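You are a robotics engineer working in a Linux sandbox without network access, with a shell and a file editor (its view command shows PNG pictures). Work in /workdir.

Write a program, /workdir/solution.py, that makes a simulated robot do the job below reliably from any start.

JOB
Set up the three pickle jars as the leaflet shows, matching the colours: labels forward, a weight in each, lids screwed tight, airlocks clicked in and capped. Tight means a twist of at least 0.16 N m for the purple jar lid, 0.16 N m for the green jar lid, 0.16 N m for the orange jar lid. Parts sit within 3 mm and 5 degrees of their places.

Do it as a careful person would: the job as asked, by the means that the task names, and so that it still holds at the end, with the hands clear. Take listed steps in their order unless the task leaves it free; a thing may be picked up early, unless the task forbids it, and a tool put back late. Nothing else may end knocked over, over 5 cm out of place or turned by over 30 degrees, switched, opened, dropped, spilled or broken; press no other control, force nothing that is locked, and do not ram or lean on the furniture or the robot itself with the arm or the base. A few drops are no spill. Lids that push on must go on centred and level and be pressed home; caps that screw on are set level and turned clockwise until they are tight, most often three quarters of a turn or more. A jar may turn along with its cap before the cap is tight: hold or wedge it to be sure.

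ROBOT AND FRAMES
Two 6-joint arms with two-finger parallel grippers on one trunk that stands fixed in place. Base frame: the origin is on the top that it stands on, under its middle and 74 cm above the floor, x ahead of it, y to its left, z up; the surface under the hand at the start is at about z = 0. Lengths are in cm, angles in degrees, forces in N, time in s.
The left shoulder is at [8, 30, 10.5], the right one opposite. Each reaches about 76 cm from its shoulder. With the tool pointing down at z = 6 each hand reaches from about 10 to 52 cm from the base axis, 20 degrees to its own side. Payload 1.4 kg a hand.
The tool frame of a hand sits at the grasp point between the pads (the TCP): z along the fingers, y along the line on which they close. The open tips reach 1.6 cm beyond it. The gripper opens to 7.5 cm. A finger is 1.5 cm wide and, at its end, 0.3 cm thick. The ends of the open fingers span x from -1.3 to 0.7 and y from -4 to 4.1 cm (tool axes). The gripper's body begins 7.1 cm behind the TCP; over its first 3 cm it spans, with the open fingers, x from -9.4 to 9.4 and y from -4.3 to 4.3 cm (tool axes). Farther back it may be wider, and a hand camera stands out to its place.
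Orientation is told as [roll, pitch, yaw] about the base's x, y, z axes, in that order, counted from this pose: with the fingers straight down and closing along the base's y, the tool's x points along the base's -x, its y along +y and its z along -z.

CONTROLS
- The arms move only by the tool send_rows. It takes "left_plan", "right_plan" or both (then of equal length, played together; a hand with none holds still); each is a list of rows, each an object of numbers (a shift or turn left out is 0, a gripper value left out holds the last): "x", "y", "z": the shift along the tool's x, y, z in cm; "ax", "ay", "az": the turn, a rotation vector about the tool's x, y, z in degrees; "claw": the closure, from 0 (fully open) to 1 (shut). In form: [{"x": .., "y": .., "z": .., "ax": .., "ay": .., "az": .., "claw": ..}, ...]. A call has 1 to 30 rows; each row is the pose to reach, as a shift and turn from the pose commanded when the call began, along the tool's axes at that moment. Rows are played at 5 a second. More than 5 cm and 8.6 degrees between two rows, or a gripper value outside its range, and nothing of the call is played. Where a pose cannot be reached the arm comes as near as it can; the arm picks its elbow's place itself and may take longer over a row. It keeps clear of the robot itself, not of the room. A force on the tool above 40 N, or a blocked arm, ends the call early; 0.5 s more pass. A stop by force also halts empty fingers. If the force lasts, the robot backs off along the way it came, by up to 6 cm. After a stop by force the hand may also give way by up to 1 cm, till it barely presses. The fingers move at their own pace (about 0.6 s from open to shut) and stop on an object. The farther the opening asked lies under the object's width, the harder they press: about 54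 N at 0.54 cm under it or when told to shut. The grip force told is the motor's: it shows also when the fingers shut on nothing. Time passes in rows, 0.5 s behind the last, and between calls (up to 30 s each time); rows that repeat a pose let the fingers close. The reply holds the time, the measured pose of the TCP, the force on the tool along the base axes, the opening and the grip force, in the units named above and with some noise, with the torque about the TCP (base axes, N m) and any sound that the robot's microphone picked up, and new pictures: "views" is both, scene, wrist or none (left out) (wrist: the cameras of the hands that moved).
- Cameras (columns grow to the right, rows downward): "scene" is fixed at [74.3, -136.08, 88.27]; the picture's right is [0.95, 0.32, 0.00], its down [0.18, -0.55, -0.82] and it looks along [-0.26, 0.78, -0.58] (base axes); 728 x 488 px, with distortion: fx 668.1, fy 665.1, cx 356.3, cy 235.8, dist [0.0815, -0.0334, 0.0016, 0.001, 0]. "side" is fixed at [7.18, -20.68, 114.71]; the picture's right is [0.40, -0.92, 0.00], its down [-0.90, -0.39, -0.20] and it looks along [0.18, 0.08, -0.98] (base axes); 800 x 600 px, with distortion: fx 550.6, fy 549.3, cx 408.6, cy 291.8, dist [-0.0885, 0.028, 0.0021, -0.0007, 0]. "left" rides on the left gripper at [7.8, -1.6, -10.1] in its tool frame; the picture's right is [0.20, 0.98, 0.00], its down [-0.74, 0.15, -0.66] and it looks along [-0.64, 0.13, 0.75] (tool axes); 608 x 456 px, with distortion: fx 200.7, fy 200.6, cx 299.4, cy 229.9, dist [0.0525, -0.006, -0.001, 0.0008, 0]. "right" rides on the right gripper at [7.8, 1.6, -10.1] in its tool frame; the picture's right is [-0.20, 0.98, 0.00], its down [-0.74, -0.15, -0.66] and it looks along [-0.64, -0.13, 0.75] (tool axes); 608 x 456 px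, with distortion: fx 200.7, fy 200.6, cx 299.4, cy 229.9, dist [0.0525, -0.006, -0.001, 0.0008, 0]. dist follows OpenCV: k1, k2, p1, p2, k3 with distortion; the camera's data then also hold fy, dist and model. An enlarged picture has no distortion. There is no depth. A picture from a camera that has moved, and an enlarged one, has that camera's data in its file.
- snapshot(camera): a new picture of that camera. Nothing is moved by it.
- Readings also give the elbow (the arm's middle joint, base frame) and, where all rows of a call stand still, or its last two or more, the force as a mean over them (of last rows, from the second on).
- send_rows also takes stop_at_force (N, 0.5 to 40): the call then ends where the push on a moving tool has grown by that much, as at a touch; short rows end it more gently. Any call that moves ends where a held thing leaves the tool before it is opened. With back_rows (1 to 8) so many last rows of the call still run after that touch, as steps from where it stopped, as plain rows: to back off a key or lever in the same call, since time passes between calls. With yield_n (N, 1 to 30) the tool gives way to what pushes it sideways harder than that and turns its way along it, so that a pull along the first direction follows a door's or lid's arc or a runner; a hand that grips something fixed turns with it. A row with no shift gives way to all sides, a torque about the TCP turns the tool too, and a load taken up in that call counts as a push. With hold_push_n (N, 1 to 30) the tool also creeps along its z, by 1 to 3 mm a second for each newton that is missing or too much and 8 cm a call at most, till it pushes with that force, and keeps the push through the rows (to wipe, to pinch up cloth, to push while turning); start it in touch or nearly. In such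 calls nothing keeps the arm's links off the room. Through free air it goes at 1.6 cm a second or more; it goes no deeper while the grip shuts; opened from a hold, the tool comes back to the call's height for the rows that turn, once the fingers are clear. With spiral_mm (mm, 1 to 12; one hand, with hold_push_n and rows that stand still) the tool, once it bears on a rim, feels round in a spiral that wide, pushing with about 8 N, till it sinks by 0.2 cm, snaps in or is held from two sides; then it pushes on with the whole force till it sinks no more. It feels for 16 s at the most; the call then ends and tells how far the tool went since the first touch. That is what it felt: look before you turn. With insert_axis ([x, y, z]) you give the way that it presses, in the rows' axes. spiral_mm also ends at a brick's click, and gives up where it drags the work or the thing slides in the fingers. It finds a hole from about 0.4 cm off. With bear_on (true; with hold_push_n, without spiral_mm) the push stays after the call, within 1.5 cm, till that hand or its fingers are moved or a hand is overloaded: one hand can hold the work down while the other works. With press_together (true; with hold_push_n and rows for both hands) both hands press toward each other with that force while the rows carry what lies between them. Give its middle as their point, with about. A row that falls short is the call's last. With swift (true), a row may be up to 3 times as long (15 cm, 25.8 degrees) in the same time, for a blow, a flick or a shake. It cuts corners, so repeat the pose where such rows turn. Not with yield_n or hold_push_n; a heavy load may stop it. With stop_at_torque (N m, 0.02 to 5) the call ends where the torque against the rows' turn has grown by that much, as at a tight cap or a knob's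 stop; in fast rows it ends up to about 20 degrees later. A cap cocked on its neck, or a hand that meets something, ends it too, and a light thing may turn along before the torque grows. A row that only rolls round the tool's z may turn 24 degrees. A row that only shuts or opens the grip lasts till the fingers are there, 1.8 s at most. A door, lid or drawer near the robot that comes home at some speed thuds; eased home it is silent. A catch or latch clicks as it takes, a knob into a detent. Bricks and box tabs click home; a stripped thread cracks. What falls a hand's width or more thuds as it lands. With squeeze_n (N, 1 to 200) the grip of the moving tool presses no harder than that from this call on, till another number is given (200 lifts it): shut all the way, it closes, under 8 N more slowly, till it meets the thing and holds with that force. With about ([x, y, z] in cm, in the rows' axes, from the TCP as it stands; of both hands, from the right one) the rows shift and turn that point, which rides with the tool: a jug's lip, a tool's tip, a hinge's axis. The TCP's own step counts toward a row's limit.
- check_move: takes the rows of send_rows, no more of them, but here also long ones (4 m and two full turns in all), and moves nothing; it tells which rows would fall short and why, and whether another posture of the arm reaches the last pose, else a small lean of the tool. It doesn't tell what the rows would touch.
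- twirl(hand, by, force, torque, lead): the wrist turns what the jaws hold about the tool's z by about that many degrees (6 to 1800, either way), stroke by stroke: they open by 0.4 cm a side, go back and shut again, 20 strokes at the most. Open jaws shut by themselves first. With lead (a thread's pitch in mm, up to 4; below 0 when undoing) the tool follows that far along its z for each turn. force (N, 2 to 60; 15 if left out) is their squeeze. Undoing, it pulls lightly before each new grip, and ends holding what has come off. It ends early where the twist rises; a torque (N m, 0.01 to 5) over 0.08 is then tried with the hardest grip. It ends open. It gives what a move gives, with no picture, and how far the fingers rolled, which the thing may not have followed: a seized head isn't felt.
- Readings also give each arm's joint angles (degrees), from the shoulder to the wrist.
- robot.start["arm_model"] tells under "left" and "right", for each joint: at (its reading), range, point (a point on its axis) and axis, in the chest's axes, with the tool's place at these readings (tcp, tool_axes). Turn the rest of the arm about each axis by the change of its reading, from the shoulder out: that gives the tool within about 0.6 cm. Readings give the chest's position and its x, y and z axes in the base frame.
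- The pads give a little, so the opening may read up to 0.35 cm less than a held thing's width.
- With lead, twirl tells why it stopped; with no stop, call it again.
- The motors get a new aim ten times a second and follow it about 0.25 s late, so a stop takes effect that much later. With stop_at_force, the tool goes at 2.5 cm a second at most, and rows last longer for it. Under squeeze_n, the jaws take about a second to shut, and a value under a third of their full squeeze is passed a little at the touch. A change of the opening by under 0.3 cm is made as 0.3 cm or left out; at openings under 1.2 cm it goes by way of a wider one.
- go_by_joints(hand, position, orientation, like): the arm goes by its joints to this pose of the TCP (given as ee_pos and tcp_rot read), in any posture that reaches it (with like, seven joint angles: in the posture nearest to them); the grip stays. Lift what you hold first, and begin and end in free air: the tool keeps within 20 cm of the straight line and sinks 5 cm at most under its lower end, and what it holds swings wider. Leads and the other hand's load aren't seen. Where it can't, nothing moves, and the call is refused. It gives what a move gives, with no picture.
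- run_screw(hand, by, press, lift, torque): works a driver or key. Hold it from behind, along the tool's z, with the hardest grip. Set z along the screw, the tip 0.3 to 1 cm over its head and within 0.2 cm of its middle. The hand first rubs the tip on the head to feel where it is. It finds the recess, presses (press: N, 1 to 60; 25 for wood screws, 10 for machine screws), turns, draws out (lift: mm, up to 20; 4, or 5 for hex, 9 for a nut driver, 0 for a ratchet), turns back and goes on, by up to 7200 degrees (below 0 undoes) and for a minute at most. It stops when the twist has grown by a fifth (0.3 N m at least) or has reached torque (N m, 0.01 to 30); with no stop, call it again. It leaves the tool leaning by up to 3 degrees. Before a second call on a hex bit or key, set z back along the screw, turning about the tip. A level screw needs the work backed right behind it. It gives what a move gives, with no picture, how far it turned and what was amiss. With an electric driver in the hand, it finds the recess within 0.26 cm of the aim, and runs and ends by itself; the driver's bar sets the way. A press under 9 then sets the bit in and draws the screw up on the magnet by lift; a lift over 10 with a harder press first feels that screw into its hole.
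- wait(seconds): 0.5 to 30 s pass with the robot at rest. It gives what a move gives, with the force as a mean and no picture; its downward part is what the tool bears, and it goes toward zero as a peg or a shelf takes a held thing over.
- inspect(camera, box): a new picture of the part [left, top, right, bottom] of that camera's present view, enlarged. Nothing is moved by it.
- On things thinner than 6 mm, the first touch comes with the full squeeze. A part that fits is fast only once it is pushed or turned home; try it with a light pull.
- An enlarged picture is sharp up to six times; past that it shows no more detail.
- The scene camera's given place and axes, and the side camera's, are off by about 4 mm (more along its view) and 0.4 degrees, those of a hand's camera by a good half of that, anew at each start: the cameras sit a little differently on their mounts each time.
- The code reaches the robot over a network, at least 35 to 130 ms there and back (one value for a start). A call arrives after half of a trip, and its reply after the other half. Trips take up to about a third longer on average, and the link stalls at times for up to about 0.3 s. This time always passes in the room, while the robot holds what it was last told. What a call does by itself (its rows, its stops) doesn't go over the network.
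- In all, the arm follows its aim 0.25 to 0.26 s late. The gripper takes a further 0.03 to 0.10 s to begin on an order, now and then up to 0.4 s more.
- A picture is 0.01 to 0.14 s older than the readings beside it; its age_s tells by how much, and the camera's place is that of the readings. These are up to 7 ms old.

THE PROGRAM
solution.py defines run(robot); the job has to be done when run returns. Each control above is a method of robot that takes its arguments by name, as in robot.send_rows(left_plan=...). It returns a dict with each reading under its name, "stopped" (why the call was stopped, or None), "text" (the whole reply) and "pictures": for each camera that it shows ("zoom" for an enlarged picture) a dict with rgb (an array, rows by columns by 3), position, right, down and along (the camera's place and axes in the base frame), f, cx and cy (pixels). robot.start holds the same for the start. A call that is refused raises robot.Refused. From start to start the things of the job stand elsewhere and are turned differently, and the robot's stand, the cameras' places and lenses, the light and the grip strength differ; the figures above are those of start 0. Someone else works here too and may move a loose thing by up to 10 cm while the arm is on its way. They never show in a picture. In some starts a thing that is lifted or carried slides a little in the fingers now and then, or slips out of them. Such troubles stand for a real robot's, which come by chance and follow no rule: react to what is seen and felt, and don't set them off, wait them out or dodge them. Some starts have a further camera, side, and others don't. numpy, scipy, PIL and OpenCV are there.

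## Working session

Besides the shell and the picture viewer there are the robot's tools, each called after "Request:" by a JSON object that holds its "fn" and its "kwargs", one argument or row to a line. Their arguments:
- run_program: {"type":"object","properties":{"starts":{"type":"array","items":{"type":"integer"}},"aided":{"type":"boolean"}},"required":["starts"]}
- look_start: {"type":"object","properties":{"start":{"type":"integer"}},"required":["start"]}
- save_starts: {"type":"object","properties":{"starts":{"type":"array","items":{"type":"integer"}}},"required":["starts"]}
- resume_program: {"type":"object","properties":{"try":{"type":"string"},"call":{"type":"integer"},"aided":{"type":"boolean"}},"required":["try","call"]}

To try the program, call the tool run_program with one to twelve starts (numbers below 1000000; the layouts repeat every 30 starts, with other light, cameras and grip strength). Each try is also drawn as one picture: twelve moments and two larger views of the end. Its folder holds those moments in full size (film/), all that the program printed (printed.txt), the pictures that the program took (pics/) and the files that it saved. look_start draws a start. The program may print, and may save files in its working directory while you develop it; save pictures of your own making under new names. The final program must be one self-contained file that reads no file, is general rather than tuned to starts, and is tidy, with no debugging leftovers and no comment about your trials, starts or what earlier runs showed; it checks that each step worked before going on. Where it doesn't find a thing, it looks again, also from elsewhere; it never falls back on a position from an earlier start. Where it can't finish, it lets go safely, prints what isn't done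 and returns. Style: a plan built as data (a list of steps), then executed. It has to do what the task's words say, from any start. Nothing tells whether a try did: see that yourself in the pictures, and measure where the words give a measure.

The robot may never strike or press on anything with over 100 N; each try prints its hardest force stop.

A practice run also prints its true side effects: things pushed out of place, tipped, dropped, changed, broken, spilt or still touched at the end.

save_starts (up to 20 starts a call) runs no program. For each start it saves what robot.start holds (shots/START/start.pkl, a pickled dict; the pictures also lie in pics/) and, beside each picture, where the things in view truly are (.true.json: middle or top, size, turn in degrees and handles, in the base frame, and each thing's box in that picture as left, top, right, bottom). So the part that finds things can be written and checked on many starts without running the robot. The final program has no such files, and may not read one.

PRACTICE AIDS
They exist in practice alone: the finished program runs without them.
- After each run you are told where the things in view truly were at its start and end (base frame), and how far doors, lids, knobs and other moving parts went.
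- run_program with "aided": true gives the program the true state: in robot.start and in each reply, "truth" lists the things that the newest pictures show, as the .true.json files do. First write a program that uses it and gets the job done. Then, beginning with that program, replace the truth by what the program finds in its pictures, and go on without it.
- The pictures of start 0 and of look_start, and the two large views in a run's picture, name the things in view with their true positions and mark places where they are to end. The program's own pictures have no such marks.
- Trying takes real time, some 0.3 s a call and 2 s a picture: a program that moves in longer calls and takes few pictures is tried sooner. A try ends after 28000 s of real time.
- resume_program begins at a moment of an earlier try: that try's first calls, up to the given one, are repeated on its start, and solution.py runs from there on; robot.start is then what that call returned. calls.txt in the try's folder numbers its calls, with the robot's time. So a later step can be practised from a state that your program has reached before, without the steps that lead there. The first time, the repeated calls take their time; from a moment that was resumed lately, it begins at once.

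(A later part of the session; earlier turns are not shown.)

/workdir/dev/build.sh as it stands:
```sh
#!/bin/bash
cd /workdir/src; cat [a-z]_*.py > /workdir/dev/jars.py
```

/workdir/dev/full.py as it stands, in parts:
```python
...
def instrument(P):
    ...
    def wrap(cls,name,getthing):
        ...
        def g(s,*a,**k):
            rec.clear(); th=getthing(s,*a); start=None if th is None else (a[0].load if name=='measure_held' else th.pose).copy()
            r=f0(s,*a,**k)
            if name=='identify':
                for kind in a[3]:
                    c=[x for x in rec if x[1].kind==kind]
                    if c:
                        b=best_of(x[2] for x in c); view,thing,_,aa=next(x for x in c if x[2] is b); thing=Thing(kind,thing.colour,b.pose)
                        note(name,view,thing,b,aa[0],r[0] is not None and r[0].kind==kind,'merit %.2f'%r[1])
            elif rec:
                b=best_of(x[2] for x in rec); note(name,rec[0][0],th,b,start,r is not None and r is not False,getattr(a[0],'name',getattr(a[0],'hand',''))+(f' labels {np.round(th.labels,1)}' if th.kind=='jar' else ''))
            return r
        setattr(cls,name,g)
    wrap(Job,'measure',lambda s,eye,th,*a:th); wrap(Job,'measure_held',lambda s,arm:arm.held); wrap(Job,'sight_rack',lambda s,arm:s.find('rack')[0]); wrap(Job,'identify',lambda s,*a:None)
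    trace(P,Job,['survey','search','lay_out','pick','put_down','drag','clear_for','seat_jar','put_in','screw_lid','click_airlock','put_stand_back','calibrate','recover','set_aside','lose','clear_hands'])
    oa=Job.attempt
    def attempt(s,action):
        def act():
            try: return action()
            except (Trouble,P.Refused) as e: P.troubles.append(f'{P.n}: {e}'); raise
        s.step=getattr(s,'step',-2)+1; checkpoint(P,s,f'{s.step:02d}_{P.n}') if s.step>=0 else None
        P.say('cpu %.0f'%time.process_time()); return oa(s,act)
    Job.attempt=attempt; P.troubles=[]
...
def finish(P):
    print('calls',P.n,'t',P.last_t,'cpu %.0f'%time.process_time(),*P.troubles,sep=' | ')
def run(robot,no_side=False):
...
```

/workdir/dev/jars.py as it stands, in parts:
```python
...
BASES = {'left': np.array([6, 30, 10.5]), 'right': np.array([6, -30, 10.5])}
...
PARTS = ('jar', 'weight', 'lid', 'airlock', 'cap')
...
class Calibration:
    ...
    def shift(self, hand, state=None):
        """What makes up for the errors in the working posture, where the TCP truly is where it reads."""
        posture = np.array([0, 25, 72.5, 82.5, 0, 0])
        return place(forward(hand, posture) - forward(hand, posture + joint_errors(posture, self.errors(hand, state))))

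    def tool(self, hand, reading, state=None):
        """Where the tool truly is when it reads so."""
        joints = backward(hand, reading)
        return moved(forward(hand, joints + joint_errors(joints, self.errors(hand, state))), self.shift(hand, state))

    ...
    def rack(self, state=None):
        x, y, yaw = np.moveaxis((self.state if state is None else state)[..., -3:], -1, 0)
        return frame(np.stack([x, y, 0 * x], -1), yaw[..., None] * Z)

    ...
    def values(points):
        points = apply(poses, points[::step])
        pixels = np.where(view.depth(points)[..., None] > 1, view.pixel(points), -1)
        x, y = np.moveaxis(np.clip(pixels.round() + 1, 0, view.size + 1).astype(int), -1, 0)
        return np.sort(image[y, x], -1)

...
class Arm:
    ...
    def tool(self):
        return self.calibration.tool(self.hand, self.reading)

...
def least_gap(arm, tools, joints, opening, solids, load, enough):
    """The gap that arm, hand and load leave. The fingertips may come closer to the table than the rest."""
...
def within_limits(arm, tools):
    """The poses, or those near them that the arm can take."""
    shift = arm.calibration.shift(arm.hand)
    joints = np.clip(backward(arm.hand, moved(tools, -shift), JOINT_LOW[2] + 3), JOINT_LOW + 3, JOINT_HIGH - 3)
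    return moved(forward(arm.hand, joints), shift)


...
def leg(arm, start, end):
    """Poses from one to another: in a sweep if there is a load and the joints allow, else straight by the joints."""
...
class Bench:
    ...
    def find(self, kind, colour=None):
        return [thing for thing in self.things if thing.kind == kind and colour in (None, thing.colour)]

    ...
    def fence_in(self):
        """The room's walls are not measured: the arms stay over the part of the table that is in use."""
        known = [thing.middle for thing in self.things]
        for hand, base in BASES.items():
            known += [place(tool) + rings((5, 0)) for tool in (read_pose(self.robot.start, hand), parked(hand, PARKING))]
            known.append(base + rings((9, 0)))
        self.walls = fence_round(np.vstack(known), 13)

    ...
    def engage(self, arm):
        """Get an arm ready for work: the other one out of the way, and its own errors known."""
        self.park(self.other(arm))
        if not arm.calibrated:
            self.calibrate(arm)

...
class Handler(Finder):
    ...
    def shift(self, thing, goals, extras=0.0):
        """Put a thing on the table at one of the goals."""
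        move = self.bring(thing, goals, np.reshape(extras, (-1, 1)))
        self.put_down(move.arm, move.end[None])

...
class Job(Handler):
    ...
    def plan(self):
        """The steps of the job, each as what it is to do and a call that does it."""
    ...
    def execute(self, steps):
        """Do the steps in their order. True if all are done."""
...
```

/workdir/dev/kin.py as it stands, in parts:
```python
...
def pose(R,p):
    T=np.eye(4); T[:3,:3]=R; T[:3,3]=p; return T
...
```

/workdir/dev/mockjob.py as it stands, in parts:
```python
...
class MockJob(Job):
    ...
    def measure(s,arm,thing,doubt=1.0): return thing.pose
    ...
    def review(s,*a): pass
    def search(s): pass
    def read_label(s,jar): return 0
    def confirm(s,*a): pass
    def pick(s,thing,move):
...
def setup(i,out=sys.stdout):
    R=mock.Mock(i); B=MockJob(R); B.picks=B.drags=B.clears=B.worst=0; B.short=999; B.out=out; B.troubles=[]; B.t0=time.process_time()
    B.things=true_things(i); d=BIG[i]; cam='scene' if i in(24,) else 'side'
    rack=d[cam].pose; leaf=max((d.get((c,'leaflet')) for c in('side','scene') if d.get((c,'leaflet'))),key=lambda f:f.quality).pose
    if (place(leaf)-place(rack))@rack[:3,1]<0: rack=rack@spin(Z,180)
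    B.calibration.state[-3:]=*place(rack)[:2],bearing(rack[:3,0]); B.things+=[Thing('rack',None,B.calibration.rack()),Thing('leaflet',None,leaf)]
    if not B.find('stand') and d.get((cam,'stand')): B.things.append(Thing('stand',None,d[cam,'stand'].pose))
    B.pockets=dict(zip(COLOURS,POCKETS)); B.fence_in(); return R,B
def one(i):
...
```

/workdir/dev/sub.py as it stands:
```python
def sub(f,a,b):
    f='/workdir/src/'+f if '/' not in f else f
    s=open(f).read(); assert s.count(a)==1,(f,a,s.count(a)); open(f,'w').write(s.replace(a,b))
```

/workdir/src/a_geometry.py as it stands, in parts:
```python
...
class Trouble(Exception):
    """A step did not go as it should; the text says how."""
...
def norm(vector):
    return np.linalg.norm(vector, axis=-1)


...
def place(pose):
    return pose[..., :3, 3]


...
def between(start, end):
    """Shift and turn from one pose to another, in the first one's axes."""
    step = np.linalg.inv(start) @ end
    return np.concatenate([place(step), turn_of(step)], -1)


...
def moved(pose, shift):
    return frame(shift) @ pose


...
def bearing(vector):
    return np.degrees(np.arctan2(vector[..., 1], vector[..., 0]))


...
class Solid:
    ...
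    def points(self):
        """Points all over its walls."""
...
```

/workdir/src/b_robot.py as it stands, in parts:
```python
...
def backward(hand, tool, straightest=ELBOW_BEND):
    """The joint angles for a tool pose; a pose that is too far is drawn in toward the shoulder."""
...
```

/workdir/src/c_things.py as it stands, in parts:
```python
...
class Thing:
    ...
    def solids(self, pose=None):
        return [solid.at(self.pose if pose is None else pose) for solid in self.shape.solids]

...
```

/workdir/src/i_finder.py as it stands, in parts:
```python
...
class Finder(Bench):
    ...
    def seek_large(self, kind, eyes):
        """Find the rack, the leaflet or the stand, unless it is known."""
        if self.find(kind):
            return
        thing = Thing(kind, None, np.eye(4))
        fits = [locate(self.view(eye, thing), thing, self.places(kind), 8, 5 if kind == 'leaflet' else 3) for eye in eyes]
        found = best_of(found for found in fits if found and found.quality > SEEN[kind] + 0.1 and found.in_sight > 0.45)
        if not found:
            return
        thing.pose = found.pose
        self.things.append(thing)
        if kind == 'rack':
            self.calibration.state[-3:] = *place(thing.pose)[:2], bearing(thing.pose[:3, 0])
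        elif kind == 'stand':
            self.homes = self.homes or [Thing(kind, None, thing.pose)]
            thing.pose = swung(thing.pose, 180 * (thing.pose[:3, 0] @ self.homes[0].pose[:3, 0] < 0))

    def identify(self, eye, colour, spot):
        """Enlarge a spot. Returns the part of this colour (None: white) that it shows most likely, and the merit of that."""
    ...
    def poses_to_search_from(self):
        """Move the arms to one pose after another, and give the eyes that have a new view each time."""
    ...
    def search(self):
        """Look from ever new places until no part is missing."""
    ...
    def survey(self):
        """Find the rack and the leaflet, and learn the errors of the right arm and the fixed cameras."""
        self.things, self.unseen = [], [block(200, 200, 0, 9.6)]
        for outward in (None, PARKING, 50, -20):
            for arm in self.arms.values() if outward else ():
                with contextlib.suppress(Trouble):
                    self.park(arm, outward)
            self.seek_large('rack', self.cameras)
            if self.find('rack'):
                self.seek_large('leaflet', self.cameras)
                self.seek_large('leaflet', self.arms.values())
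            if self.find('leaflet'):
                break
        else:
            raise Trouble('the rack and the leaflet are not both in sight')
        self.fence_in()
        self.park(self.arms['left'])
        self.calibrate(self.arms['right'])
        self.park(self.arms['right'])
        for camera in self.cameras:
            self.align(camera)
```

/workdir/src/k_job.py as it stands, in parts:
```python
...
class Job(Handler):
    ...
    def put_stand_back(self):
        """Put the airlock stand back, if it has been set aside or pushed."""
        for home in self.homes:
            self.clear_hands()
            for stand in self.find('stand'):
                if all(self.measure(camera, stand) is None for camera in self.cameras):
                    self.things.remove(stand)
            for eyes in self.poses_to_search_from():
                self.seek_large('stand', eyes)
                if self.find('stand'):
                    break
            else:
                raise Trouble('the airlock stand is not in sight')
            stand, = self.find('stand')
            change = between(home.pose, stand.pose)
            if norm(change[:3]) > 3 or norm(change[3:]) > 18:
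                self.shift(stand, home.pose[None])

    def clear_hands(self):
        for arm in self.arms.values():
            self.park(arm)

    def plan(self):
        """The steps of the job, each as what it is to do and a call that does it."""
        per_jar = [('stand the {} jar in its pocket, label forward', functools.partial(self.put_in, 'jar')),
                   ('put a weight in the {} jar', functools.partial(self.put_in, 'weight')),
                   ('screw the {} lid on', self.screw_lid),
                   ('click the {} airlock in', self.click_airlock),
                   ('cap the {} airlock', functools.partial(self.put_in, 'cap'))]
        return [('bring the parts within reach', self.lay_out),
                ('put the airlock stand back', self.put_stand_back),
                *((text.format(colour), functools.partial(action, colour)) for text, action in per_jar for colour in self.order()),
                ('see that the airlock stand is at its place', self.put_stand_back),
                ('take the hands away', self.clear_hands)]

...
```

```bash
cd /workdir && cat src/j_handling.py dev/harness.py dev/mock.py dev/lg.py dev/sub.py
```

```text
# ---------------------------------------------------------------- taking things up and bringing them somewhere

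SQUEEZE = {'jar': 50, 'weight': 40, 'lid': 40, 'airlock': 40, 'cap': 20, 'stand': 40}


class Handler(Finder):
    def __init__(self, robot):
        super().__init__(robot)
        self.under_way = []  # things for which others are being cleared away

    def among(self, things):
        """For each arm, the solids that it has to keep clear of among these things."""
        return {arm: self.solids(arm, things) for arm in self.arms.values()}

    def rests(self, thing, others):
        """Poses, by spot and yaw, amid the things and so on the table, at the spots where a thing has room."""
        amid = cv2.convexHull(np.float32([other.middle[:2] for other in self.things] + [base[:2] for base in BASES.values()]))
        spots = np.array([spot for spot in grid(np.arange(8, 70, 4), np.arange(-72, 72, 4))
                          if cv2.pointPolygonTest(amid, tuple(spot), True) > 0])
        poses = resting(thing, spots, np.arange(0, 360, 30.0))
        room = room_round(thing, poses, ROBOT_SOLIDS + solids_of(others + self.homes))
        return poses[np.argsort(-room.max(1))[:max(12, (room.max(1) > 3.5).sum())]]

    def next_move(self, thing, goals, extras, others):
        """The next move that brings a thing nearer to one of the goals among these other things, or None."""
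        return cheapest_move(thing, goals, extras, self.rests(thing, others), self.among(others))

    def bring(self, thing, goals, extras):
        """Take a thing up so that it can go to one of the goals. Returns the move that has begun."""
        for _ in range(30):
            self.review(thing)
            if thing.kind == 'jar':
                self.read_label(thing)
            move = self.next_move(thing, goals, extras, self.besides(thing))
            if move is None:
                self.get_at(thing, goals, extras)
            elif self.pick(thing, move):
                if move.final:
                    return move
                self.put_down(move.arm, move.end[None])
        raise Trouble(f'the {thing} could not be taken up')

    def shift(self, thing, goals, extras=0.0):
        """Put a thing on the table at one of the goals."""
        move = self.bring(thing, goals, np.reshape(extras, (-1, 1)))
        self.put_down(move.arm, move.end[None])

    def approach(self, arm, thing, hover, opening):
        """Go to a pose over a thing and measure it. Returns its pose, or None if it lies otherwise than planned."""
        self.engage(arm)
        arm.set_opening(opening)
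        self.travel(arm, hover)
        return self.sight(arm, thing, 1.0)

    def sight(self, arm, thing, doubt):
        """The pose of a thing under the hand, or None if it lies otherwise than was thought."""
        before = thing.pose @ frame(thing.shape.middle * Z)
        seen = self.measure(arm, thing, doubt)
        if seen is None:
            self.let_downs.append(thing)
            arm.shunned.append(arm.tool)
            self.lose(thing)
        change = between(before, thing.pose @ frame(thing.shape.middle * Z))
        if norm(change[:3]) < 1.0 and norm(change[3:]) < 6:
            return None if thing.labels.argmax() else seen
        thing.labels = 0.5 * thing.labels
        return None

    def pick(self, thing, move):
        """Take a thing and lift it. False if that has to be planned anew."""
        arm, rise = move.arm, RISE[thing.kind] * Z
        thing.pose = move.start
        seen = self.approach(arm, thing, moved(move.tools[0], rise), OPENING[thing.kind])
        if seen is None:
            return False
        arm.settle(moved(seen @ move.grasp, rise), 0.2)
        seen = self.sight(arm, thing, 0.5)
        if seen is None:
            return False
        arm.shunned.append(move.tools[0])
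        arm.settle(moved(seen @ move.grasp, 0.5 * Z), 0.4)
        arm.settle(seen @ move.grasp, 0.15)
        if not arm.grip(thing, SQUEEZE[thing.kind]):
            raise Trouble(f'the fingers did not close on the {thing}')
        arm.shunned.pop()
        arm.held, arm.hold = thing, np.linalg.inv(arm.tool) @ seen
        arm.hold[1, 3] -= place(arm.hold @ frame(thing.shape.grip_z * Z))[1]
        arm.withdraw(3 * Z)
        self.measure_held(arm)
        return True

    def easiest(self, arm, ends, extras=0.0):
        """Of these poses, the one to which the arm best brings its load as that sits in the fingers."""
        tools, solids, opening = ends @ np.linalg.inv(arm.hold), self.solids(arm), OPENING[arm.held.kind]
        costs = extras + hardship(arm, tools, opening, solids, 0.1) + 0.3 * hardship(arm, moved(tools, 3 * Z), opening, solids, 0.1)
        if not np.isfinite(costs.min()):
            raise Trouble(f'the {arm.held} sits too askew in the fingers')
        return ends[costs.argmin()]

    def carry(self, arm, ends, height, extras=0.0):
        """Bring the load to a height over the easiest of these poses, which is returned."""
        end = self.easiest(arm, ends, extras)
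        self.travel(arm, moved(end @ np.linalg.inv(arm.hold), height * Z))
        self.measure_held(arm)
        return self.easiest(arm, end[None])

    def lower(self, arm, pose, height, tolerance):
        """Bring the load to a height over a pose close by."""
        arm.settle(moved(pose @ np.linalg.inv(arm.hold), height * Z), tolerance)

    def let_go(self, arm):
        arm.check_load()
        thing = arm.held
        thing.pose, arm.held = arm.load, None
        arm.set_opening(min(OPENING[thing.kind], thing.shape.grip_width + (0.6 if thing.kind == 'weight' else 1.6)))
        arm.withdraw(RISE[thing.kind] * Z)

    def put_down(self, arm, ends, extras=0.0):
        thing, end = arm.held, self.carry(arm, ends, 3, extras)
        self.lower(arm, end, 0.7, 0.25)
        arm.press(2)
        self.let_go(arm)
        thing.pose = end
        self.sight(arm, thing, 1.0)

    def set_aside(self, arm):
        """Put the load down at a free spot close by."""
        thing = arm.held
        rests = self.rests(thing, self.besides(thing)).reshape(-1, 4, 4)
        room = room_round(thing, rests, self.solids(arm))
        self.put_down(arm, rests, np.where(room < 0.5, np.inf, 3 * ramp(room, 3.5, 0) + 0.03 * norm(place(rests) - place(arm.tool))))

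    def recover(self):
        """After trouble, get both hands empty and clear of things."""
        for arm in self.arms.values():
            arm.take(self.robot.wait(seconds=0.5))
            if arm.has_lost_load:
                self.things.remove(arm.held)
                arm.held = None
            if arm.gripping and not arm.held:
                arm.set_opening(arm.opening + 1.6)
            self.rise(arm)
            if arm.held:
                self.measure_held(arm)
                self.set_aside(arm)

    def get_at(self, thing, goals, extras):
        """Drag a thing that cannot be taken up where it lies, or clear away something that is in the way."""
        ends = np.array([thing.middle, place(goals[0])])
        near = sorted((other for other in self.besides(thing, *self.under_way) if other.loose),
                      key=lambda other: min(solid.distance(ends).min() for solid in other.solids()))
        for away in [[]] + [[other] for other in near[:5]] + [near[:count] for count in (2, 3, 5, len(near))]:
            others = self.besides(thing, *away)
            action = away and self.next_move(thing, goals, extras, others) or cheapest_drag(thing, self.among(others))
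            if action:
                return self.clear_for(thing, action, away) if away else self.drag(thing, action)
        raise Trouble(f'the {thing} is out of reach')

    def clear_for(self, thing, action, blockers):
        """Set aside the one of the blockers that is most in the way of an action."""
        arm, tools = action.arm, action.tools
        needed = np.concatenate([carried(tools, hand_balls(arm.hand, FULLY_OPEN)), arm_balls(arm.hand, backward(arm.hand, tools))], 1)
        needed = np.vstack([*needed, as_balls(thing.points())])
        blocker = min(blockers, key=lambda other: clearance(needed, other.solids(), 20))
        rests = self.rests(blocker, self.besides(blocker)).reshape(-1, 4, 4)
        gaps = np.array([clearance(needed, blocker.solids(rest), 6) for rest in rests])
        if blocker.kind == 'stand':
            gaps[rests[:, :3, 0] @ self.homes[0].pose[:3, 0] < 0.2] = 0
        self.under_way.append(thing)
        try:
            self.shift(blocker, rests, np.where(gaps < 2, np.inf, 6 - gaps + 0.03 * norm(place(rests) - blocker.middle)))
        finally:
            self.under_way.pop()

    def drag(self, thing, drag):
        arm = drag.arm
        seen = self.approach(arm, thing, drag.tools[1], 0)
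        if seen is None:
            return
        hook = moved(drag.hook, thing.middle * [1, 1, 0] + (place(seen) - place(thing.pose)))
        arm.settle(moved(hook, 0.6 * Z), 0.3)
        arm.press(2)
        arm.move(moved(arm.tool, drag.pull), 0.3, **arm.pushing(2))
        arm.withdraw(4 * Z)
        thing.pose = moved(thing.pose, drag.gain)
        self.sight(arm, thing, 1.5)


import sys, os, time, pickle, numpy as np, cv2
sys.path.insert(0,'/workdir/dev')
import jars as J, dbg
from PIL import Image
np.set_printoptions(precision=2,suppress=True,linewidth=220)
cv2.setNumThreads(1)
NAMES={'jar of cabbage':('jar','purple'),'jar of beans':('jar','green'),'jar of carrots':('jar','orange'),'pickle weight':('weight',None),'airlock cap':('cap',None),'leaflet':('leaflet',None),'airlock stand':('stand',None)}
for c in J.COLOURS: NAMES[c+' jar lid']=('lid',c); NAMES[c+' airlock']=('airlock',c)
def from_truth(t):
    k,c=NAMES[t['name']]; x,y,z=t['centre']
    if k=='airlock':
        T=J.frame([x,y,z],t['yaw']*J.Z)@J.spin(J.Y,t['tilt'])@J.spin(J.Z,180)@J.frame(-3.35*J.Z)
    else: T=J.frame([x,y,t['foot_top_z'][0]],t['yaw']*J.Z)
    return J.Thing(k,c,T)
class Proxy:
    def __init__(s,robot,n=0):
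        s.robot=robot; s.start=robot.start; s.Refused=robot.Refused; s.n=n; s.truth=robot.start.get('truth') or []; s.log=open('log.txt','a'); s.last=None; s.last_t=0; s.B=None; s.all=list(s.truth)
    def say(s,*a):
        print(f'[{s.n}]',*a,file=s.log,flush=True)
    def __getattr__(s,name):
        f=getattr(s.robot,name)
        def call(**kw):
            r=f(**kw); s.n+=1; s.last=r; s.last_t=r.get('t',s.last_t)
            if r.get('pictures') and r.get('truth'): s.watch(r['truth'])
            if r.get('pictures') and r.get('truth'): s.truth=r['truth']; s.all=s.truth+[t for t in s.all if not any(u['name']==t['name'] and (np.linalg.norm(np.subtract(u['centre'],t['centre']))<1 or t['name'] not in('pickle weight','airlock cap')) for u in s.truth)]
            extra=[l for l in r['text'].split('\n') if l and not l.startswith(('t:','left_','right_','chest','right joints allow','left joints allow','truth'))]
            if name not in('snapshot','inspect'):
                h='left' if 'left_plan' in kw or kw.get('hand')=='left' else 'right'
                o={k:(v if not k.endswith('plan') else len(v)) for k,v in kw.items()}
                s.say(name,o,'t',r.get('t'),'pos',r.get(h+'_ee_pos'),'F',r.get(h+'_mean force') or r.get(h+'_contact_force'),'T',r.get(h+'_ft_torque'),'w',r.get(h+'_grip_width'),r.get(h+'_finger_force'),*(['STOP',r['stopped']] if r['stopped'] else []),*extra)
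            return r
        return call
    def watch(s,truth):
        for t in truth:
            c=[u for u in s.all if u['name']==t['name']]
            if not c or 'centre' not in t: continue
            u=min(c,key=lambda u:np.linalg.norm(np.subtract(u['centre'],t['centre'])))
            d=np.linalg.norm(np.subtract(u['centre'],t['centre']))
            held=[a.held for a in getattr(s.B,'arms',{}).values() if a.held]
            if (d>0.05 or abs(u.get('tilt',0)-t.get('tilt',0))>1 or abs(J.wrapped(u['yaw']-t['yaw']))>2) and not any(NAMES.get(t['name'])==(h.kind,h.colour) and np.linalg.norm(h.middle[:2]-t['centre'][:2])<3 for h in held):
                s.say('   ~',t['name'],u['centre'],'->',t['centre'],'yaw',u['yaw'],t['yaw'],'tilt',t.get('tilt'))
    def true(s,thing):
        c=[t for t in s.truth if NAMES.get(t['name'])==(thing.kind,thing.colour)]
        if not c: return None
        return min(c,key=lambda t:np.linalg.norm(np.array(t['centre'])-thing.middle))
def hook(P,save_views=True):
    of=J.fit
    os.makedirs('fits',exist_ok=True); cnt=[0]
    def fit(view,thing,start,freedom,reaches=(20,10,5,3)):
        f=of(view,thing,start,freedom,reaches)
        t=P.true(thing); cnt[0]+=1
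        mid=J.place(f.pose)+f.pose[:3,2]*{'jar':4.7,'weight':1.225}.get(thing.kind,thing.shape.middle)
        P.say('  fit',thing,'q %.2f'%f.quality,'vis %.2f'%f.in_sight,'moved',J.between(start,f.pose),'at',mid,'lean %.1f'%J.lean(f.pose),*(['err',mid-t['centre'],'tilt',t['tilt'],'yaw',t['yaw'],'%.1f'%J.bearing(f.pose[:3,2 if thing.kind=='airlock' else 0])] if t else []))
        if save_views:
            im=dbg.draw(view,thing,start,k=1,col=(255,0,0)); im=dbg.draw(view,thing,f.pose,im,k=1)
            Image.fromarray(im).save(f'fits/{P.n:04d}_{cnt[0]:03d}_{thing.kind}.jpg',quality=90)
            v=J.View.__new__(J.View); v.__dict__.update(view.__dict__); v.image=np.clip(view.image,0,255).round().astype(np.uint8)
            pickle.dump((v,thing,start,freedom,reaches,t),open(f'fits/{P.n:04d}_{cnt[0]:03d}_{thing.kind}.pkl','wb'))
        return f
    J.fit=fit
def link(B,P):
    B.robot=P
    if P: P.B=B
    for a in [*B.arms.values(),*getattr(B,'cameras',[])]: a.robot=P
def checkpoint(P,B,name,extra=None):
    link(B,None); pickle.dump((P.n,B,extra),open(f'cp_{name}.pkl','wb')); link(B,P)
    P.say('CHECKPOINT',name)
def restore(robot,path):
    n,B,extra=pickle.load(open(path,'rb')); P=Proxy(robot,n); link(B,P)
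    return P,B,extra
def trace(P,cls,names):
    for name in names:
        def wrap(f,name):
            def g(s,*a,**k):
                def short(x):
                    if isinstance(x,J.Thing): return f'{x}@{x.middle}'
                    if isinstance(x,J.Arm): return x.hand
                    if isinstance(x,J.FixedCamera): return x.name
                    if isinstance(x,np.ndarray) and x.shape==(4,4): return str(J.place(x))
                    if isinstance(x,J.Move): return f'Move({x.arm.hand} cost {x.cost:.1f} {"final" if x.final else "via"} to {J.place(x.end)} tilts {180-J.lean(x.tools)})'
                    if isinstance(x,J.Drag): return f'Drag({x.arm.hand} cost {x.cost:.1f} gain {x.gain} tilt {180-J.lean(x.hook):.0f})'
                    if isinstance(x,np.ndarray): return f'arr{x.shape}' if x.size>3 else str(x)
                    if isinstance(x,list): return str([short(y) for y in x])
                    return str(x)
                P.say('==',name,*map(short,a))
                try: return f(s,*a,**k)
                except J.Trouble as e: P.say('!!',name,e); raise
            g.__name__=name
            return g
        setattr(cls,name,wrap(getattr(cls,name),name))
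import numpy as np, copy, jars as J, common
from scipy.spatial.transform import Rotation
class Mock:
    class Refused(Exception): pass
    def __init__(s,i):
        s.start=common.load(i); s.T={h:J.read_pose(s.start,h) for h in J.BASES}; s.w={h:7.5 for h in J.BASES}; s.rows=0; s.calls=0
        s.mount={h:np.linalg.inv(s.T[h])@J.camera_pose(s.start['pictures'][h]) for h in J.BASES}
    def reply(s):
        r={'stopped':None,'text':'','t':s.rows/5+s.calls/2}
        for h,T in s.T.items():
            r[h+'_ee_pos']=T[:3,3].round(2).tolist(); r[h+'_tcp_rot']=Rotation.from_matrix((T@J.FINGERS_DOWN)[:3,:3]).as_euler('xyz',degrees=True).round(1).tolist()
            r[h+'_grip_width']=s.w[h]; r[h+'_contact_force']=[0,0,0]; r[h+'_finger_force']=0
        return r
    def send_rows(s,**kw):
        s.calls+=1
        for h in J.BASES:
            rows=kw.get(h+'_plan')
            if rows:
                assert len(rows)<=30
                v=np.array([[0]*6]+[[r.get(k,0) for k in ('x','y','z','ax','ay','az')] for r in rows]); Ts=s.T[h]@J.frame(v[:,:3],v[:,3:])
                d=J.between(Ts[:-1],Ts[1:]); assert J.norm(d[:,:3]).max()<=5 and J.norm(d[:,3:]).max()<=8.6,d
                s.T[h]=Ts[-1]; s.rows+=len(rows)
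                if 'claw' in rows[-1]: s.w[h]=7.5*(1-rows[-1]['claw'])
        return s.reply()
    def pic(s,cam):
        p=dict(s.start['pictures'][cam])
        if cam in s.T:
            C=s.T[cam]@s.mount[cam]; p.update(position=C[:3,3],right=C[:3,0],down=C[:3,1],along=C[:3,2])
        return p
    def snapshot(s,camera): return dict(s.reply(),pictures={camera:s.pic(camera)})
    def inspect(s,camera,box): return dict(s.reply(),pictures={'zoom':s.pic(camera)})
    def wait(s,seconds): return s.reply()
import sys,re,glob
run,a,b=sys.argv[1],int(sys.argv[2]),int(sys.argv[3]); pat=sys.argv[4] if len(sys.argv)>4 else '.'; w=int(sys.argv[5]) if len(sys.argv)>5 else 170
for l in open(glob.glob(f'/workdir/runs/{run}*/log.txt')[0] if '_' not in run else f'/workdir/runs/{run}/log.txt'):
    m=re.match(r'\[(\d+)\]',l)
    if not m or not a<=int(m[1])<=b or 'BAD' in l and 'BAD' not in pat or not re.search(pat,l): continue
    l=re.sub(r"'name': |'size': [^]]*], |stops so far.*|'insert_axis': [^]]*],?|send_rows |, 'stop_at_force': 9.0| T \[[^]]*\]| t \d+\.\d|[{}',]",'',l.rstrip())
    l=re.sub(r"right_plan: ",'R',l).replace('left_plan: ','L'); l=re.sub(r'\[ +','[',l); l=re.sub(r' +\]',']',l); l=re.sub(' +',' ',l); l=re.sub(r'(?<=\d)\.(?=[ \]])','',l).replace('-0 ','0 ').replace('-0]','0]').replace('measure_held','held').replace('measure ','m ')
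    print(l[:w])
def sub(f,a,b):
    f='/workdir/src/'+f if '/' not in f else f
    s=open(f).read(); assert s.count(a)==1,(f,a,s.count(a)); open(f,'w').write(s.replace(a,b))
```

```bash
cd /workdir/dev && cat > /tmp/e1.py <<'EOF'
import sys; sys.path.insert(0,'/workdir/dev')
from sub import sub
sub('k_job.py','''        for home in self.homes:
            self.clear_hands()
            for stand in self.find('stand'):
                if all(self.measure(camera, stand) is None for camera in self.cameras):
                    self.things.remove(stand)
            for eyes in self.poses_to_search_from():
                self.seek_large('stand', eyes)
                if self.find('stand'):
                    break
            else:
                raise Trouble('the airlock stand is not in sight')
            stand, = self.find('stand')
            change = between(home.pose, stand.pose)
            if norm(change[:3]) > 3 or norm(change[3:]) > 18:
                self.shift(stand, home.pose[None])
''','''        for stand, home in zip(self.find('stand'), self.homes):
            change = between(home.pose, stand.pose)
            if norm(change[:3]) > 3 or norm(change[3:]) > 18:
                self.shift(stand, home.pose[None])

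    def check_stand(self):
        """Look at the airlock stand anew, and put it back if need be."""
        self.clear_hands()
        for stand in self.find('stand'):
            if all(self.measure(camera, stand) is None for camera in self.cameras):
                self.things.remove(stand)
        if self.homes and not any(self.seek_large('stand', eyes) for eyes in self.poses_to_search_from()):
            raise Trouble('the airlock stand is not in sight')
        self.put_stand_back()
''')
sub('k_job.py',"('see that the airlock stand is at its place', self.put_stand_back)","('see that the airlock stand is at its place', self.check_stand)")
sub('i_finder.py','''        """Find the rack, the leaflet or the stand, unless it is known."""
        if self.find(kind):
            return
''','''        """Find the rack, the leaflet or the stand. True if it is known now."""
        if self.find(kind):
            return True
''')
sub('i_finder.py','''        if not found:
            return
        thing.pose = found.pose
        self.things.append(thing)''','''        if not found:
            return False
        thing.pose = found.pose
        self.things.append(thing)''')
sub('i_finder.py','''self.homes[0].pose[:3, 0] < 0))
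''','''self.homes[0].pose[:3, 0] < 0))
        return True
''')
sub('i_finder.py','''            self.seek_large('rack', self.cameras)
            if self.find('rack'):
                self.seek_large('leaflet', self.cameras)
                self.seek_large('leaflet', self.arms.values())
            if self.find('leaflet'):
                break
''','''            if self.seek_large('rack', self.cameras) and any(
                    self.seek_large('leaflet', eyes) for eyes in (self.cameras, self.arms.values())):
                break
''')
F='/workdir/dev/full.py'
sub(F,"for kind in a[3]:","for kind in PARTS:")
sub(F,"'seat_jar',","'read_rack','check_stand','get_at',")
sub(F,"getattr(s,'step',-2)+1","getattr(s,'step',-3)+1")
sub(F,"*P.troubles,sep","*P.troubles[:14],sep")
M='/workdir/dev/mockjob.py'
sub(M,"B.fence_in(); return R,B","B.homes=[Thing('stand',None,t.pose) for t in B.find('stand')]; B.fence_in(); return R,B")
sub(M,"    def search(s): pass\n","    def search(s): pass\n    def seek_large(s,*a): return True\n")
EOF
python /tmp/e1.py && bash build.sh && (OMP_NUM_THREADS=1 timeout 570 python mockjob.py 2>&1 | sort -n | cut -c1-230)
```

```text
0 ok missing 0 calls 370 rows 2736 cpu 26 picks 20 drags 10 clears 1 worst 7.0 stroke 125 left False []
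1 ok missing 0 calls 344 rows 2586 cpu 18 picks 21 drags 2 clears 0 worst 9.6 stroke 125 left True []
2 ok missing 0 calls 345 rows 2600 cpu 27 picks 19 drags 7 clears 1 worst 5.6 stroke 125 left False []
3 ok missing 0 calls 365 rows 2820 cpu 26 picks 21 drags 3 clears 1 worst 8.8 stroke 125 left True []
4 ok missing 0 calls 327 rows 2399 cpu 16 picks 20 drags 2 clears 0 worst 7.5 stroke 125 left False []
5 ok missing 0 calls 360 rows 2775 cpu 19 picks 20 drags 5 clears 0 worst 6.9 stroke 125 left True []
6 ok missing 0 calls 368 rows 2840 cpu 27 picks 21 drags 6 clears 1 worst 8.7 stroke 125 left False []
7 ok missing 0 calls 271 rows 1982 cpu 8 picks 16 drags 0 clears 0 worst 6.8 stroke 125 left False []
8 ok missing 0 calls 330 rows 2569 cpu 13 picks 19 drags 1 clears 0 worst 10.7 stroke 125 left True []
9 ok missing 0 calls 408 rows 3077 cpu 22 picks 22 drags 12 clears 1 worst 7.1 stroke 125 left False []
10 ok missing 0 calls 314 rows 2268 cpu 18 picks 20 drags 0 clears 1 worst 6.8 stroke 125 left False []
11 ok missing 0 calls 372 rows 3040 cpu 11 picks 21 drags 2 clears 0 worst 22.7 stroke 105 left True []
12 ok missing 0 calls 328 rows 2423 cpu 16 picks 20 drags 2 clears 1 worst 7.1 stroke 125 left False []
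13 ok missing 0 calls 305 rows 2334 cpu 26 picks 23 drags 0 clears 0 worst 9.0 stroke 125 left False ['the right arm has no clear way', 'the right arm has no clear way', 'the right arm has no clear way']
14 FAIL missing 0 calls 10 rows 117 cpu 53 picks 0 drags 0 clears 0 worst 0.0 stroke 999 left False ['the green airlock is out of reach', 'the green airlock is out of reach', 'the green airlock is out of reach']
15 ok missing 0 calls 319 rows 2351 cpu 26 picks 19 drags 3 clears 1 worst 7.5 stroke 125 left False []
16 ok missing 0 calls 322 rows 2470 cpu 20 picks 19 drags 3 clears 0 worst 9.4 stroke 125 left False []
17 ok missing 0 calls 319 rows 2407 cpu 15 picks 18 drags 3 clears 0 worst 9.4 stroke 125 left True []
18 ok missing 0 calls 315 rows 2331 cpu 19 picks 18 drags 4 clears 0 worst 10.9 stroke 125 left False []
19 ok missing 0 calls 326 rows 2477 cpu 24 picks 20 drags 1 clears 0 worst 11.2 stroke 125 left False []
20 FAIL missing 0 calls 10 rows 109 cpu 20 picks 0 drags 0 clears 0 worst 0.0 stroke 999 left False ['the cap is out of reach', 'the cap is out of reach', 'the cap is out of reach']
21 FAIL missing 0 calls 356 rows 2428 cpu 33 picks 24 drags 0 clears 0 worst 11.5 stroke 125 left False ['the right arm has no clear way', 'the right arm has no clear way', 'the right arm has no clear way']
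22 ok missing 0 calls 354 rows 2616 cpu 25 picks 22 drags 3 clears 1 worst 10.7 stroke 125 left False []
23 FAIL missing 0 calls 200 rows 1644 cpu 31 picks 19 drags 5 clears 0 worst 6.6 stroke 125 left True ['the right arm has no clear way', 'the right arm has no clear way', 'the right arm has no clear way']
24 ok missing 0 calls 308 rows 2281 cpu 20 picks 18 drags 2 clears 0 worst 6.7 stroke 125 left False []
25 ok missing 0 calls 353 rows 2690 cpu 28 picks 21 drags 4 clears 0 worst 7.9 stroke 125 left False []
26 ok missing 0 calls 290 rows 2201 cpu 14 picks 17 drags 0 clears 0 worst 9.0 stroke 125 left True []
27 ok missing 0 calls 305 rows 2377 cpu 21 picks 19 drags 0 clears 0 worst 8.8 stroke 125 left False []
28 ok missing 0 calls 355 rows 2630 cpu 17 picks 22 drags 3 clears 1 worst 9.5 stroke 125 left False []
29 ok missing 0 calls 291 rows 2139 cpu 14 picks 18 drags 0 clears 0 worst 8.6 stroke 125 left False []
```

```bash
cd /workdir/dev && grep -v "^   !!" /tmp/mock21.txt | tail -22 | cut -c1-170; grep -n '!!' /tmp/mock21.txt | head -3; echo; tail -32 /tmp/mock23.txt | cut -c1-170 | head -16; echo; grep -B3 '!!' /tmp/mock13.txt | cut -c1-170; cat > /tmp/show.py <<'EOF'
import sys; sys.path.insert(0,'/workdir/dev')
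from mockjob import *
for i in map(int,sys.argv[1:]):
    R,B=setup(i)
    print(i,'rack',place(B.calibration.rack()),bearing(B.calibration.rack()[:3,0]))
    for t in B.things: print('  ',t,t.middle,'%.0f'%bearing(t.pose[:3,2 if t.kind=='airlock' else 0]),'dist %.1f %.1f'%tuple(norm((t.middle-b)[:2]) for b in BASES.values()))
EOF
python /tmp/show.py 14 20
```

```text
   pick orange airlock right cost 3.7 final [ 40.6 -38.5   1.5] -> [ 47.99 -29.94  11.7 ] tilts [22. 68.]
click_airlock ('green',) calls 211 cpu 10
   pick green airlock right cost 11.5 via [ 63.9 -58.6   1.5] -> [18.32 -6.9   1.48] tilts [48.28 48.  ]
   pick green airlock right cost 3.1 final [20.   -4.    1.48] -> [ 40.92 -22.86  11.7 ] tilts [15. 75.]
click_airlock ('purple',) calls 237 cpu 17
   pick purple airlock right cost 5.5 final [ 51.5 -40.1   1.5] -> [ 33.86 -15.78  11.7 ] tilts [14.39 82.  ]
put_in ('cap', 'orange') calls 253 cpu 17
   pick cap right cost 3.7 final [ 26.3 -33.2   0.8] -> [ 47.99 -29.94  17.5 ] tilts [25. 25.]
put_in ('cap', 'green') calls 265 cpu 18
   pick cap right cost 4.4 final [ 67.8 -27.9   0.8] -> [ 40.92 -22.86  17.5 ] tilts [40. 40.]
   pick cap right cost 4.5 final [ 68.  -28.    0.8] -> [ 40.92 -22.86  17.5 ] tilts [40. 40.]
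   pick cap right cost 4.5 final [ 68.  -28.    0.8] -> [ 40.92 -22.86  17.5 ] tilts [40. 40.]
   pick cap right cost 4.5 final [ 68.  -28.    0.8] -> [ 40.92 -22.86  17.5 ] tilts [40. 40.]
   pick cap right cost 4.5 final [ 68.  -28.    0.8] -> [ 40.92 -22.86  17.5 ] tilts [40. 40.]
   pick cap right cost 4.5 final [ 68.  -28.    0.8] -> [ 40.92 -22.86  17.5 ] tilts [40. 40.]
   pick cap right cost 4.5 final [ 68.  -28.    0.8] -> [ 40.92 -22.86  17.5 ] tilts [40. 40.]
   pick cap right cost 4.5 final [ 68.  -28.    0.8] -> [ 40.92 -22.86  17.5 ] tilts [40. 40.]
Stopped, because the right arm has no clear way. Not done:
- cap the green airlock
- cap the purple airlock
- see that the airlock stand is at its place
- take the hands away
37:   !! the right arm has no clear way
39:   !! the right arm has no clear way
41:   !! the right arm has no clear way

   pick weight right cost 2.8 final [ 35.3 -28.8   1. ] -> [33.42 -8.62 10.7 ] tilts [20. 20.]
screw_lid ('orange',) calls 167 cpu 21
   pick orange lid right cost 2.8 final [20.5 12.2  1.2] -> [ 47.52 -22.81  10.7 ] tilts [15. 15.]
   stroke right 125 tilt 20
screw_lid ('green',) calls 198 cpu 22
   pick green lid right cost 5.4 final [14.9 22.2  1.2] -> [ 40.47 -15.72  10.7 ] tilts [35. 35.]
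   !! the right arm has no clear way
   pick green lid right cost 5.4 final [14.9 22.2  1.2] -> [ 40.47 -15.72  10.7 ] tilts [35. 35.]
   !! the right arm has no clear way
   pick green lid right cost 5.4 final [14.9 22.2  1.2] -> [ 40.47 -15.72  10.7 ] tilts [35. 35.]
   !! the right arm has no clear way
   pick green lid right cost 5.4 final [14.9 22.2  1.2] -> [ 40.47 -15.72  10.7 ] tilts [35. 35.]
   !! the right arm has no clear way
   pick green lid right cost 5.4 final [14.9 22.2  1.2] -> [ 40.47 -15.72  10.7 ] tilts [35. 35.]
   !! the right arm has no clear way
   pick green lid right cost 5.4 final [14.9 22.2  1.2] -> [ 40.47 -15.72  10.7 ] tilts [35. 35.]

put_stand_back  calls 9 cpu 1
put_in ('jar', 'orange') calls 9 cpu 1
   pick orange jar right cost 8.3 via [  3.6 -10.4   4. ] -> [16. -8.  0.] tilts [35. 35.]
   !! the right arm has no clear way
   pick orange jar right cost 8.3 via [  3.6 -10.4   4. ] -> [16. -8.  0.] tilts [35. 35.]
   !! the right arm has no clear way
   pick orange jar right cost 8.3 via [  3.6 -10.4   4. ] -> [16. -8.  0.] tilts [35. 35.]
   !! the right arm has no clear way
   pick orange jar right cost 8.3 via [  3.6 -10.4   4. ] -> [16. -8.  0.] tilts [35. 35.]
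   !! the right arm has no clear way
14 rack [ 31.61 -14.7    0.  ] -89.88453989714917
   purple jar [58.3 25.4  4. ] -58 dist 52.5 76.2
   weight [43.5 -9.3  1. ] -179 dist 54.3 42.8
   cap [ 42.3 -20.1   0.8] 168 dist 61.9 37.6
   green jar [39.5 15.5  4. ] -3 dist 36.5 56.5
   weight [ 19.1 -39.6   1. ] -83 dist 70.8 16.2
   cap [ 13.5 -56.5   0.8] -131 dist 86.8 27.5
   orange jar [ 21.4 -17.5   4. ] 123 dist 49.9 19.8
   weight [ 26.3 -37.7   1. ] -75 dist 70.7 21.7
   cap [ 25.1 -55.3   0.8] 33 dist 87.4 31.7
   purple lid [47.8 -1.5  1.2] -140 dist 52.3 50.6
   purple airlock [ 25.4 -47.    1.5] 2 dist 79.4 25.8
   green lid [32.2 33.2  1.2] 82 dist 26.4 68.4
   green airlock [ 35.6 -31.6   1.5] 80 dist 68.3 29.6
   orange lid [38.8  5.5  1.2] -2 dist 40.9 48.3
   orange airlock [ 45.2 -41.3   1.5] -30 dist 81.4 40.8
   stand [ 37.5 -45.5   0.9] -90 dist 81.8 35.1
   rack [ 31.61 -14.7    1.2 ] -90 dist 51.5 29.8
   leaflet [65.55 -3.44 13.05] -96 dist 68.3 65.2
20 rack [ 40.99 -15.43   0.  ] -45.14178169461333
   purple jar [18.5 -2.8  4. ] 98 dist 35.1 29.9
   weight [ 30.5 -30.7   1. ] -124 dist 65.5 24.5
   cap [ 81.3 -30.2   0.8] -76 dist 96.4 75.3
   green jar [29.8 26.2  4. ] 149 dist 24.1 61.0
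   weight [ 30.2 -18.1   1. ] -178 dist 53.8 27.0
   cap [ 57.6 -39.9   0.8] 152 dist 86.9 52.5
   orange jar [ 42.2 -31.9   4. ] -61 dist 71.7 36.2
   weight [ 33.7 -45.7   1. ] 60 dist 80.6 31.8
   cap [ 64.9 -20.9   0.8] -179 dist 77.8 59.6
   purple lid [24.7 15.   1.2] -179 dist 24.0 48.7
   purple airlock [ 55.3 -28.9   1.5] -17 dist 76.8 49.3
   green lid [ 20.7 -20.3   1.2] 75 dist 52.4 17.6
   green airlock [ 56.9 -58.8   1.5] 21 dist 102.4 58.5
   orange lid [38.9  3.3  1.2] 48 dist 42.4 46.8
   orange airlock [ 47.9 -47.4   1.5] -134 dist 88.0 45.4
   stand [ 65.8 -33.9   0.9] -45 dist 87.5 59.9
   rack [ 40.99 -15.43   1.2 ] -45 dist 57.3 37.9
   leaflet [68.78  2.39 13.1 ] -54 dist 68.6 70.6
```

```bash
cd /workdir/dev && cat > rt.py <<'EOF'
from mockjob import *
import io
def first_fail(i):
    R,B=setup(i,io.StringIO()); B.engage(B.arms['right'])
    ot=Job.travel
    class Stop(Exception): pass
    def travel(s,arm,goal):
        try: return ot(s,arm,goal)
        except Trouble as e: B.fail=(arm,goal); raise Stop
    Job.travel=travel
    try: B.execute(B.plan())
    except Stop: pass
    Job.travel=ot
    return B
def which(B,arm,tool):
    load=arm.held.points(arm.hold) if arm.held else None
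    sol=B.solids(arm); j=backward(arm.hand,tool[None])
    g=[least_gap(arm,tool[None],j,arm.opening,[s],load,3.0)[0] for s in sol]; k=int(np.argmin(g))
    return round(g[k],2),k,len(sol),place(sol[k].pose),sol[k].half,'none %.2f'%least_gap(arm,tool[None],j,arm.opening,[],load,3.0)[0]
if __name__=='__main__':
  for i in map(int,sys.argv[1:]):
    B=first_fail(i); arm,goal=B.fail
    print(i,'held',arm.held,'from',place(arm.tool),backward(arm.hand,arm.tool).round(),'to',place(goal),backward(arm.hand,goal).round())
    print('  ',which(B,arm,arm.tool)); print('  ',which(B,arm,goal))
    for dz in (3,6,10,15):
        print('  up',dz,which(B,arm,within_limits(arm,moved(arm.tool,dz*Z))),place(within_limits(arm,moved(arm.tool,dz*Z))))
    for t in leg(arm,arm.tool,goal)[::3]: print('     ',place(t),which(B,arm,t))
EOF
OMP_NUM_THREADS=1 python rt.py 21 23 13 | cut -c1-200
```

```text
21 held cap from [ 67.16 -27.91   5.24] [ 2. 56. 45. 39.  1.  1.] to [ 40.3  -23.03  21.24] [11. -8. 98. 50. -3. -3.]
   (np.float64(1.85), 36, 60, array([ 47.99, -29.94,   4.4 ]), array([2.8, 2.8, 3.6]), 'none 3.00')
   (np.float64(2.04), 50, 60, array([ 40.92, -22.86,  14.5 ]), array([1.5, 1.5, 2.5]), 'none 3.00')
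  up 3 (np.float64(1.89), 51, 60, array([ 47.99, -29.94,   9.7 ]), array([2.95, 2.95, 0.9 ]), 'none 3.00') [ 67.16 -27.91   8.24]
  up 6 (np.float64(2.41), 51, 60, array([ 47.99, -29.94,   9.7 ]), array([2.95, 2.95, 0.9 ]), 'none 3.00') [ 66.18 -27.95  10.78]
  up 10 (np.float64(0.9), 35, 60, array([ 47.99, -29.94,  16.5 ]), array([1.9, 1.9, 0.8]), 'none 3.00') [ 64.62 -28.    13.84]
  up 15 (np.float64(1.52), 35, 60, array([ 47.99, -29.94,  16.5 ]), array([1.9, 1.9, 0.8]), 'none 3.00') [ 62.58 -28.08  17.23]
      [ 65.5  -27.35   6.24] (np.float64(0.76), 51, 60, array([ 47.99, -29.94,   9.7 ]), array([2.95, 2.95, 0.9 ]), 'none 3.00')
      [ 60.49 -25.86   9.24] (np.float64(0.62), 55, 60, array([ 47.99, -29.94,  14.5 ]), array([1.5, 1.5, 2.5]), 'none 3.00')
      [ 55.45 -24.69  12.24] (np.float64(-1.22), 50, 60, array([ 40.92, -22.86,  14.5 ]), array([1.5, 1.5, 2.5]), 'none 3.00')
      [ 50.4  -23.83  15.24] (np.float64(0.49), 35, 60, array([ 47.99, -29.94,  16.5 ]), array([1.9, 1.9, 0.8]), 'none 3.00')
      [ 45.35 -23.27  18.24] (np.float64(1.66), 50, 60, array([ 40.92, -22.86,  14.5 ]), array([1.5, 1.5, 2.5]), 'none 3.00')
      [ 40.3  -23.03  21.24] (np.float64(2.04), 50, 60, array([ 40.92, -22.86,  14.5 ]), array([1.5, 1.5, 2.5]), 'none 3.00')
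23 held None from [ 47.4  -23.13  15.74] [  8.  32.  56.  83. -18. -61.] to [15.13 21.68  6.17] [ 76.  40.  68.  43. -21. -33.]
   (np.float64(3.0), 0, 60, array([0., 0., 3.]), array([4.8, 4.8, 3. ]), 'none 3.00')
   (np.float64(0.83), 25, 60, array([24.54, 36.75, 29.52]), array([11., 11., 11.]), 'none 3.00')
  up 3 (np.float64(3.0), 0, 60, array([0., 0., 3.]), array([4.8, 4.8, 3. ]), 'none 3.00') [ 50.75 -22.69  19.25]
  up 6 (np.float64(3.0), 0, 60, array([0., 0., 3.]), array([4.8, 4.8, 3. ]), 'none 3.00') [ 52.77 -22.42  22.28]
  up 10 (np.float64(3.0), 0, 60, array([0., 0., 3.]), array([4.8, 4.8, 3. ]), 'none 3.00') [ 52.09 -22.51  24.67]
  up 15 (np.float64(3.0), 0, 60, array([0., 0., 3.]), array([4.8, 4.8, 3. ]), 'none 3.00') [ 51.18 -22.63  27.28]
      [ 47.48 -21.29  15.39] (np.float64(3.0), 0, 60, array([0., 0., 3.]), array([4.8, 4.8, 3. ]), 'none 3.00')
      [ 47.21 -15.69  14.35] (np.float64(2.39), 32, 60, array([ 40.47, -15.72,   9.1 ]), array([2.55, 2.55, 1.1 ]), 'none 3.00')
      [ 46.14 -10.04  13.32] (np.float64(3.0), 0, 60, array([0., 0., 3.]), array([4.8, 4.8, 3. ]), 'none 3.00')
      [44.25 -4.45 12.29] (np.float64(3.0), 0, 60, array([0., 0., 3.]), array([4.8, 4.8, 3. ]), 'none 3.00')
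      [41.55  0.94 11.28] (np.float64(3.0), 0, 60, array([0., 0., 3.]), array([4.8, 4.8, 3. ]), 'none 3.00')
      [38.05  6.02 10.28] (np.float64(3.0), 0, 60, array([0., 0., 3.]), array([4.8, 4.8, 3. ]), 'none 3.00')
      [33.81 10.67  9.3 ] (np.float64(3.0), 0, 60, array([0., 0., 3.]), array([4.8, 4.8, 3. ]), 'none 3.00')
      [28.88 14.78  8.34] (np.float64(3.0), 0, 60, array([0., 0., 3.]), array([4.8, 4.8, 3. ]), 'none 3.00')
      [23.33 18.23  7.39] (np.float64(1.48), 25, 60, array([24.54, 36.75, 29.52]), array([11., 11., 11.]), 'none 3.00')
      [17.26 20.95  6.47] (np.float64(0.55), 25, 60, array([24.54, 36.75, 29.52]), array([11., 11., 11.]), 'none 3.00')
13 held None from [ 30.65 -12.48  15.15] [ 34.  -2. 100.  63.  -6. -17.] to [  3.05 -10.58  12.62] [116. -15. 119.  82.  35. 100.]
   (np.float64(3.0), 0, 60, array([0., 0., 3.]), array([4.8, 4.8, 3. ]), 'none 3.00')
   (np.float64(1.66), 1, 60, array([ 0.,  0., 45.]), array([ 3.2,  3.2, 45. ]), 'none 3.00')
  up 3 (np.float64(3.0), 0, 60, array([0., 0., 3.]), array([4.8, 4.8, 3. ]), 'none 3.00') [ 30.65 -12.48  18.15]
  up 6 (np.float64(3.0), 0, 60, array([0., 0., 3.]), array([4.8, 4.8, 3. ]), 'none 3.00') [ 30.65 -12.48  21.15]
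  up 10 (np.float64(3.0), 0, 60, array([0., 0., 3.]), array([4.8, 4.8, 3. ]), 'none 3.00') [ 31.27 -12.05  25.28]
  up 15 (np.float64(3.0), 0, 60, array([0., 0., 3.]), array([4.8, 4.8, 3. ]), 'none 3.00') [36.86 -8.22 32.67]
      [ 29.03 -11.64  14.97] (np.float64(3.0), 0, 60, array([0., 0., 3.]), array([4.8, 4.8, 3. ]), 'none 3.00')
      [24.25 -9.7  14.5 ] (np.float64(3.0), 0, 60, array([0., 0., 3.]), array([4.8, 4.8, 3. ]), 'none 3.00')
      [19.7  -8.59 14.09] (np.float64(3.0), 0, 60, array([0., 0., 3.]), array([4.8, 4.8, 3. ]), 'none 3.00')
      [15.55 -8.17 13.69] (np.float64(3.0), 0, 60, array([0., 0., 3.]), array([4.8, 4.8, 3. ]), 'none 3.00')
      [11.9  -8.29 13.31] (np.float64(3.0), 0, 60, array([0., 0., 3.]), array([4.8, 4.8, 3. ]), 'none 3.00')
      [ 8.81 -8.77 12.97] (np.float64(-0.18), 1, 60, array([ 0.,  0., 45.]), array([ 3.2,  3.2, 45. ]), 'none 3.00')
      [ 6.27 -9.45 12.71] (np.float64(-3.59), 1, 60, array([ 0.,  0., 45.]), array([ 3.2,  3.2, 45. ]), 'none 3.00')
      [  4.22 -10.15  12.59] (np.float64(-1.11), 1, 60, array([ 0.,  0., 45.]), array([ 3.2,  3.2, 45. ]), 'none 3.00')
```

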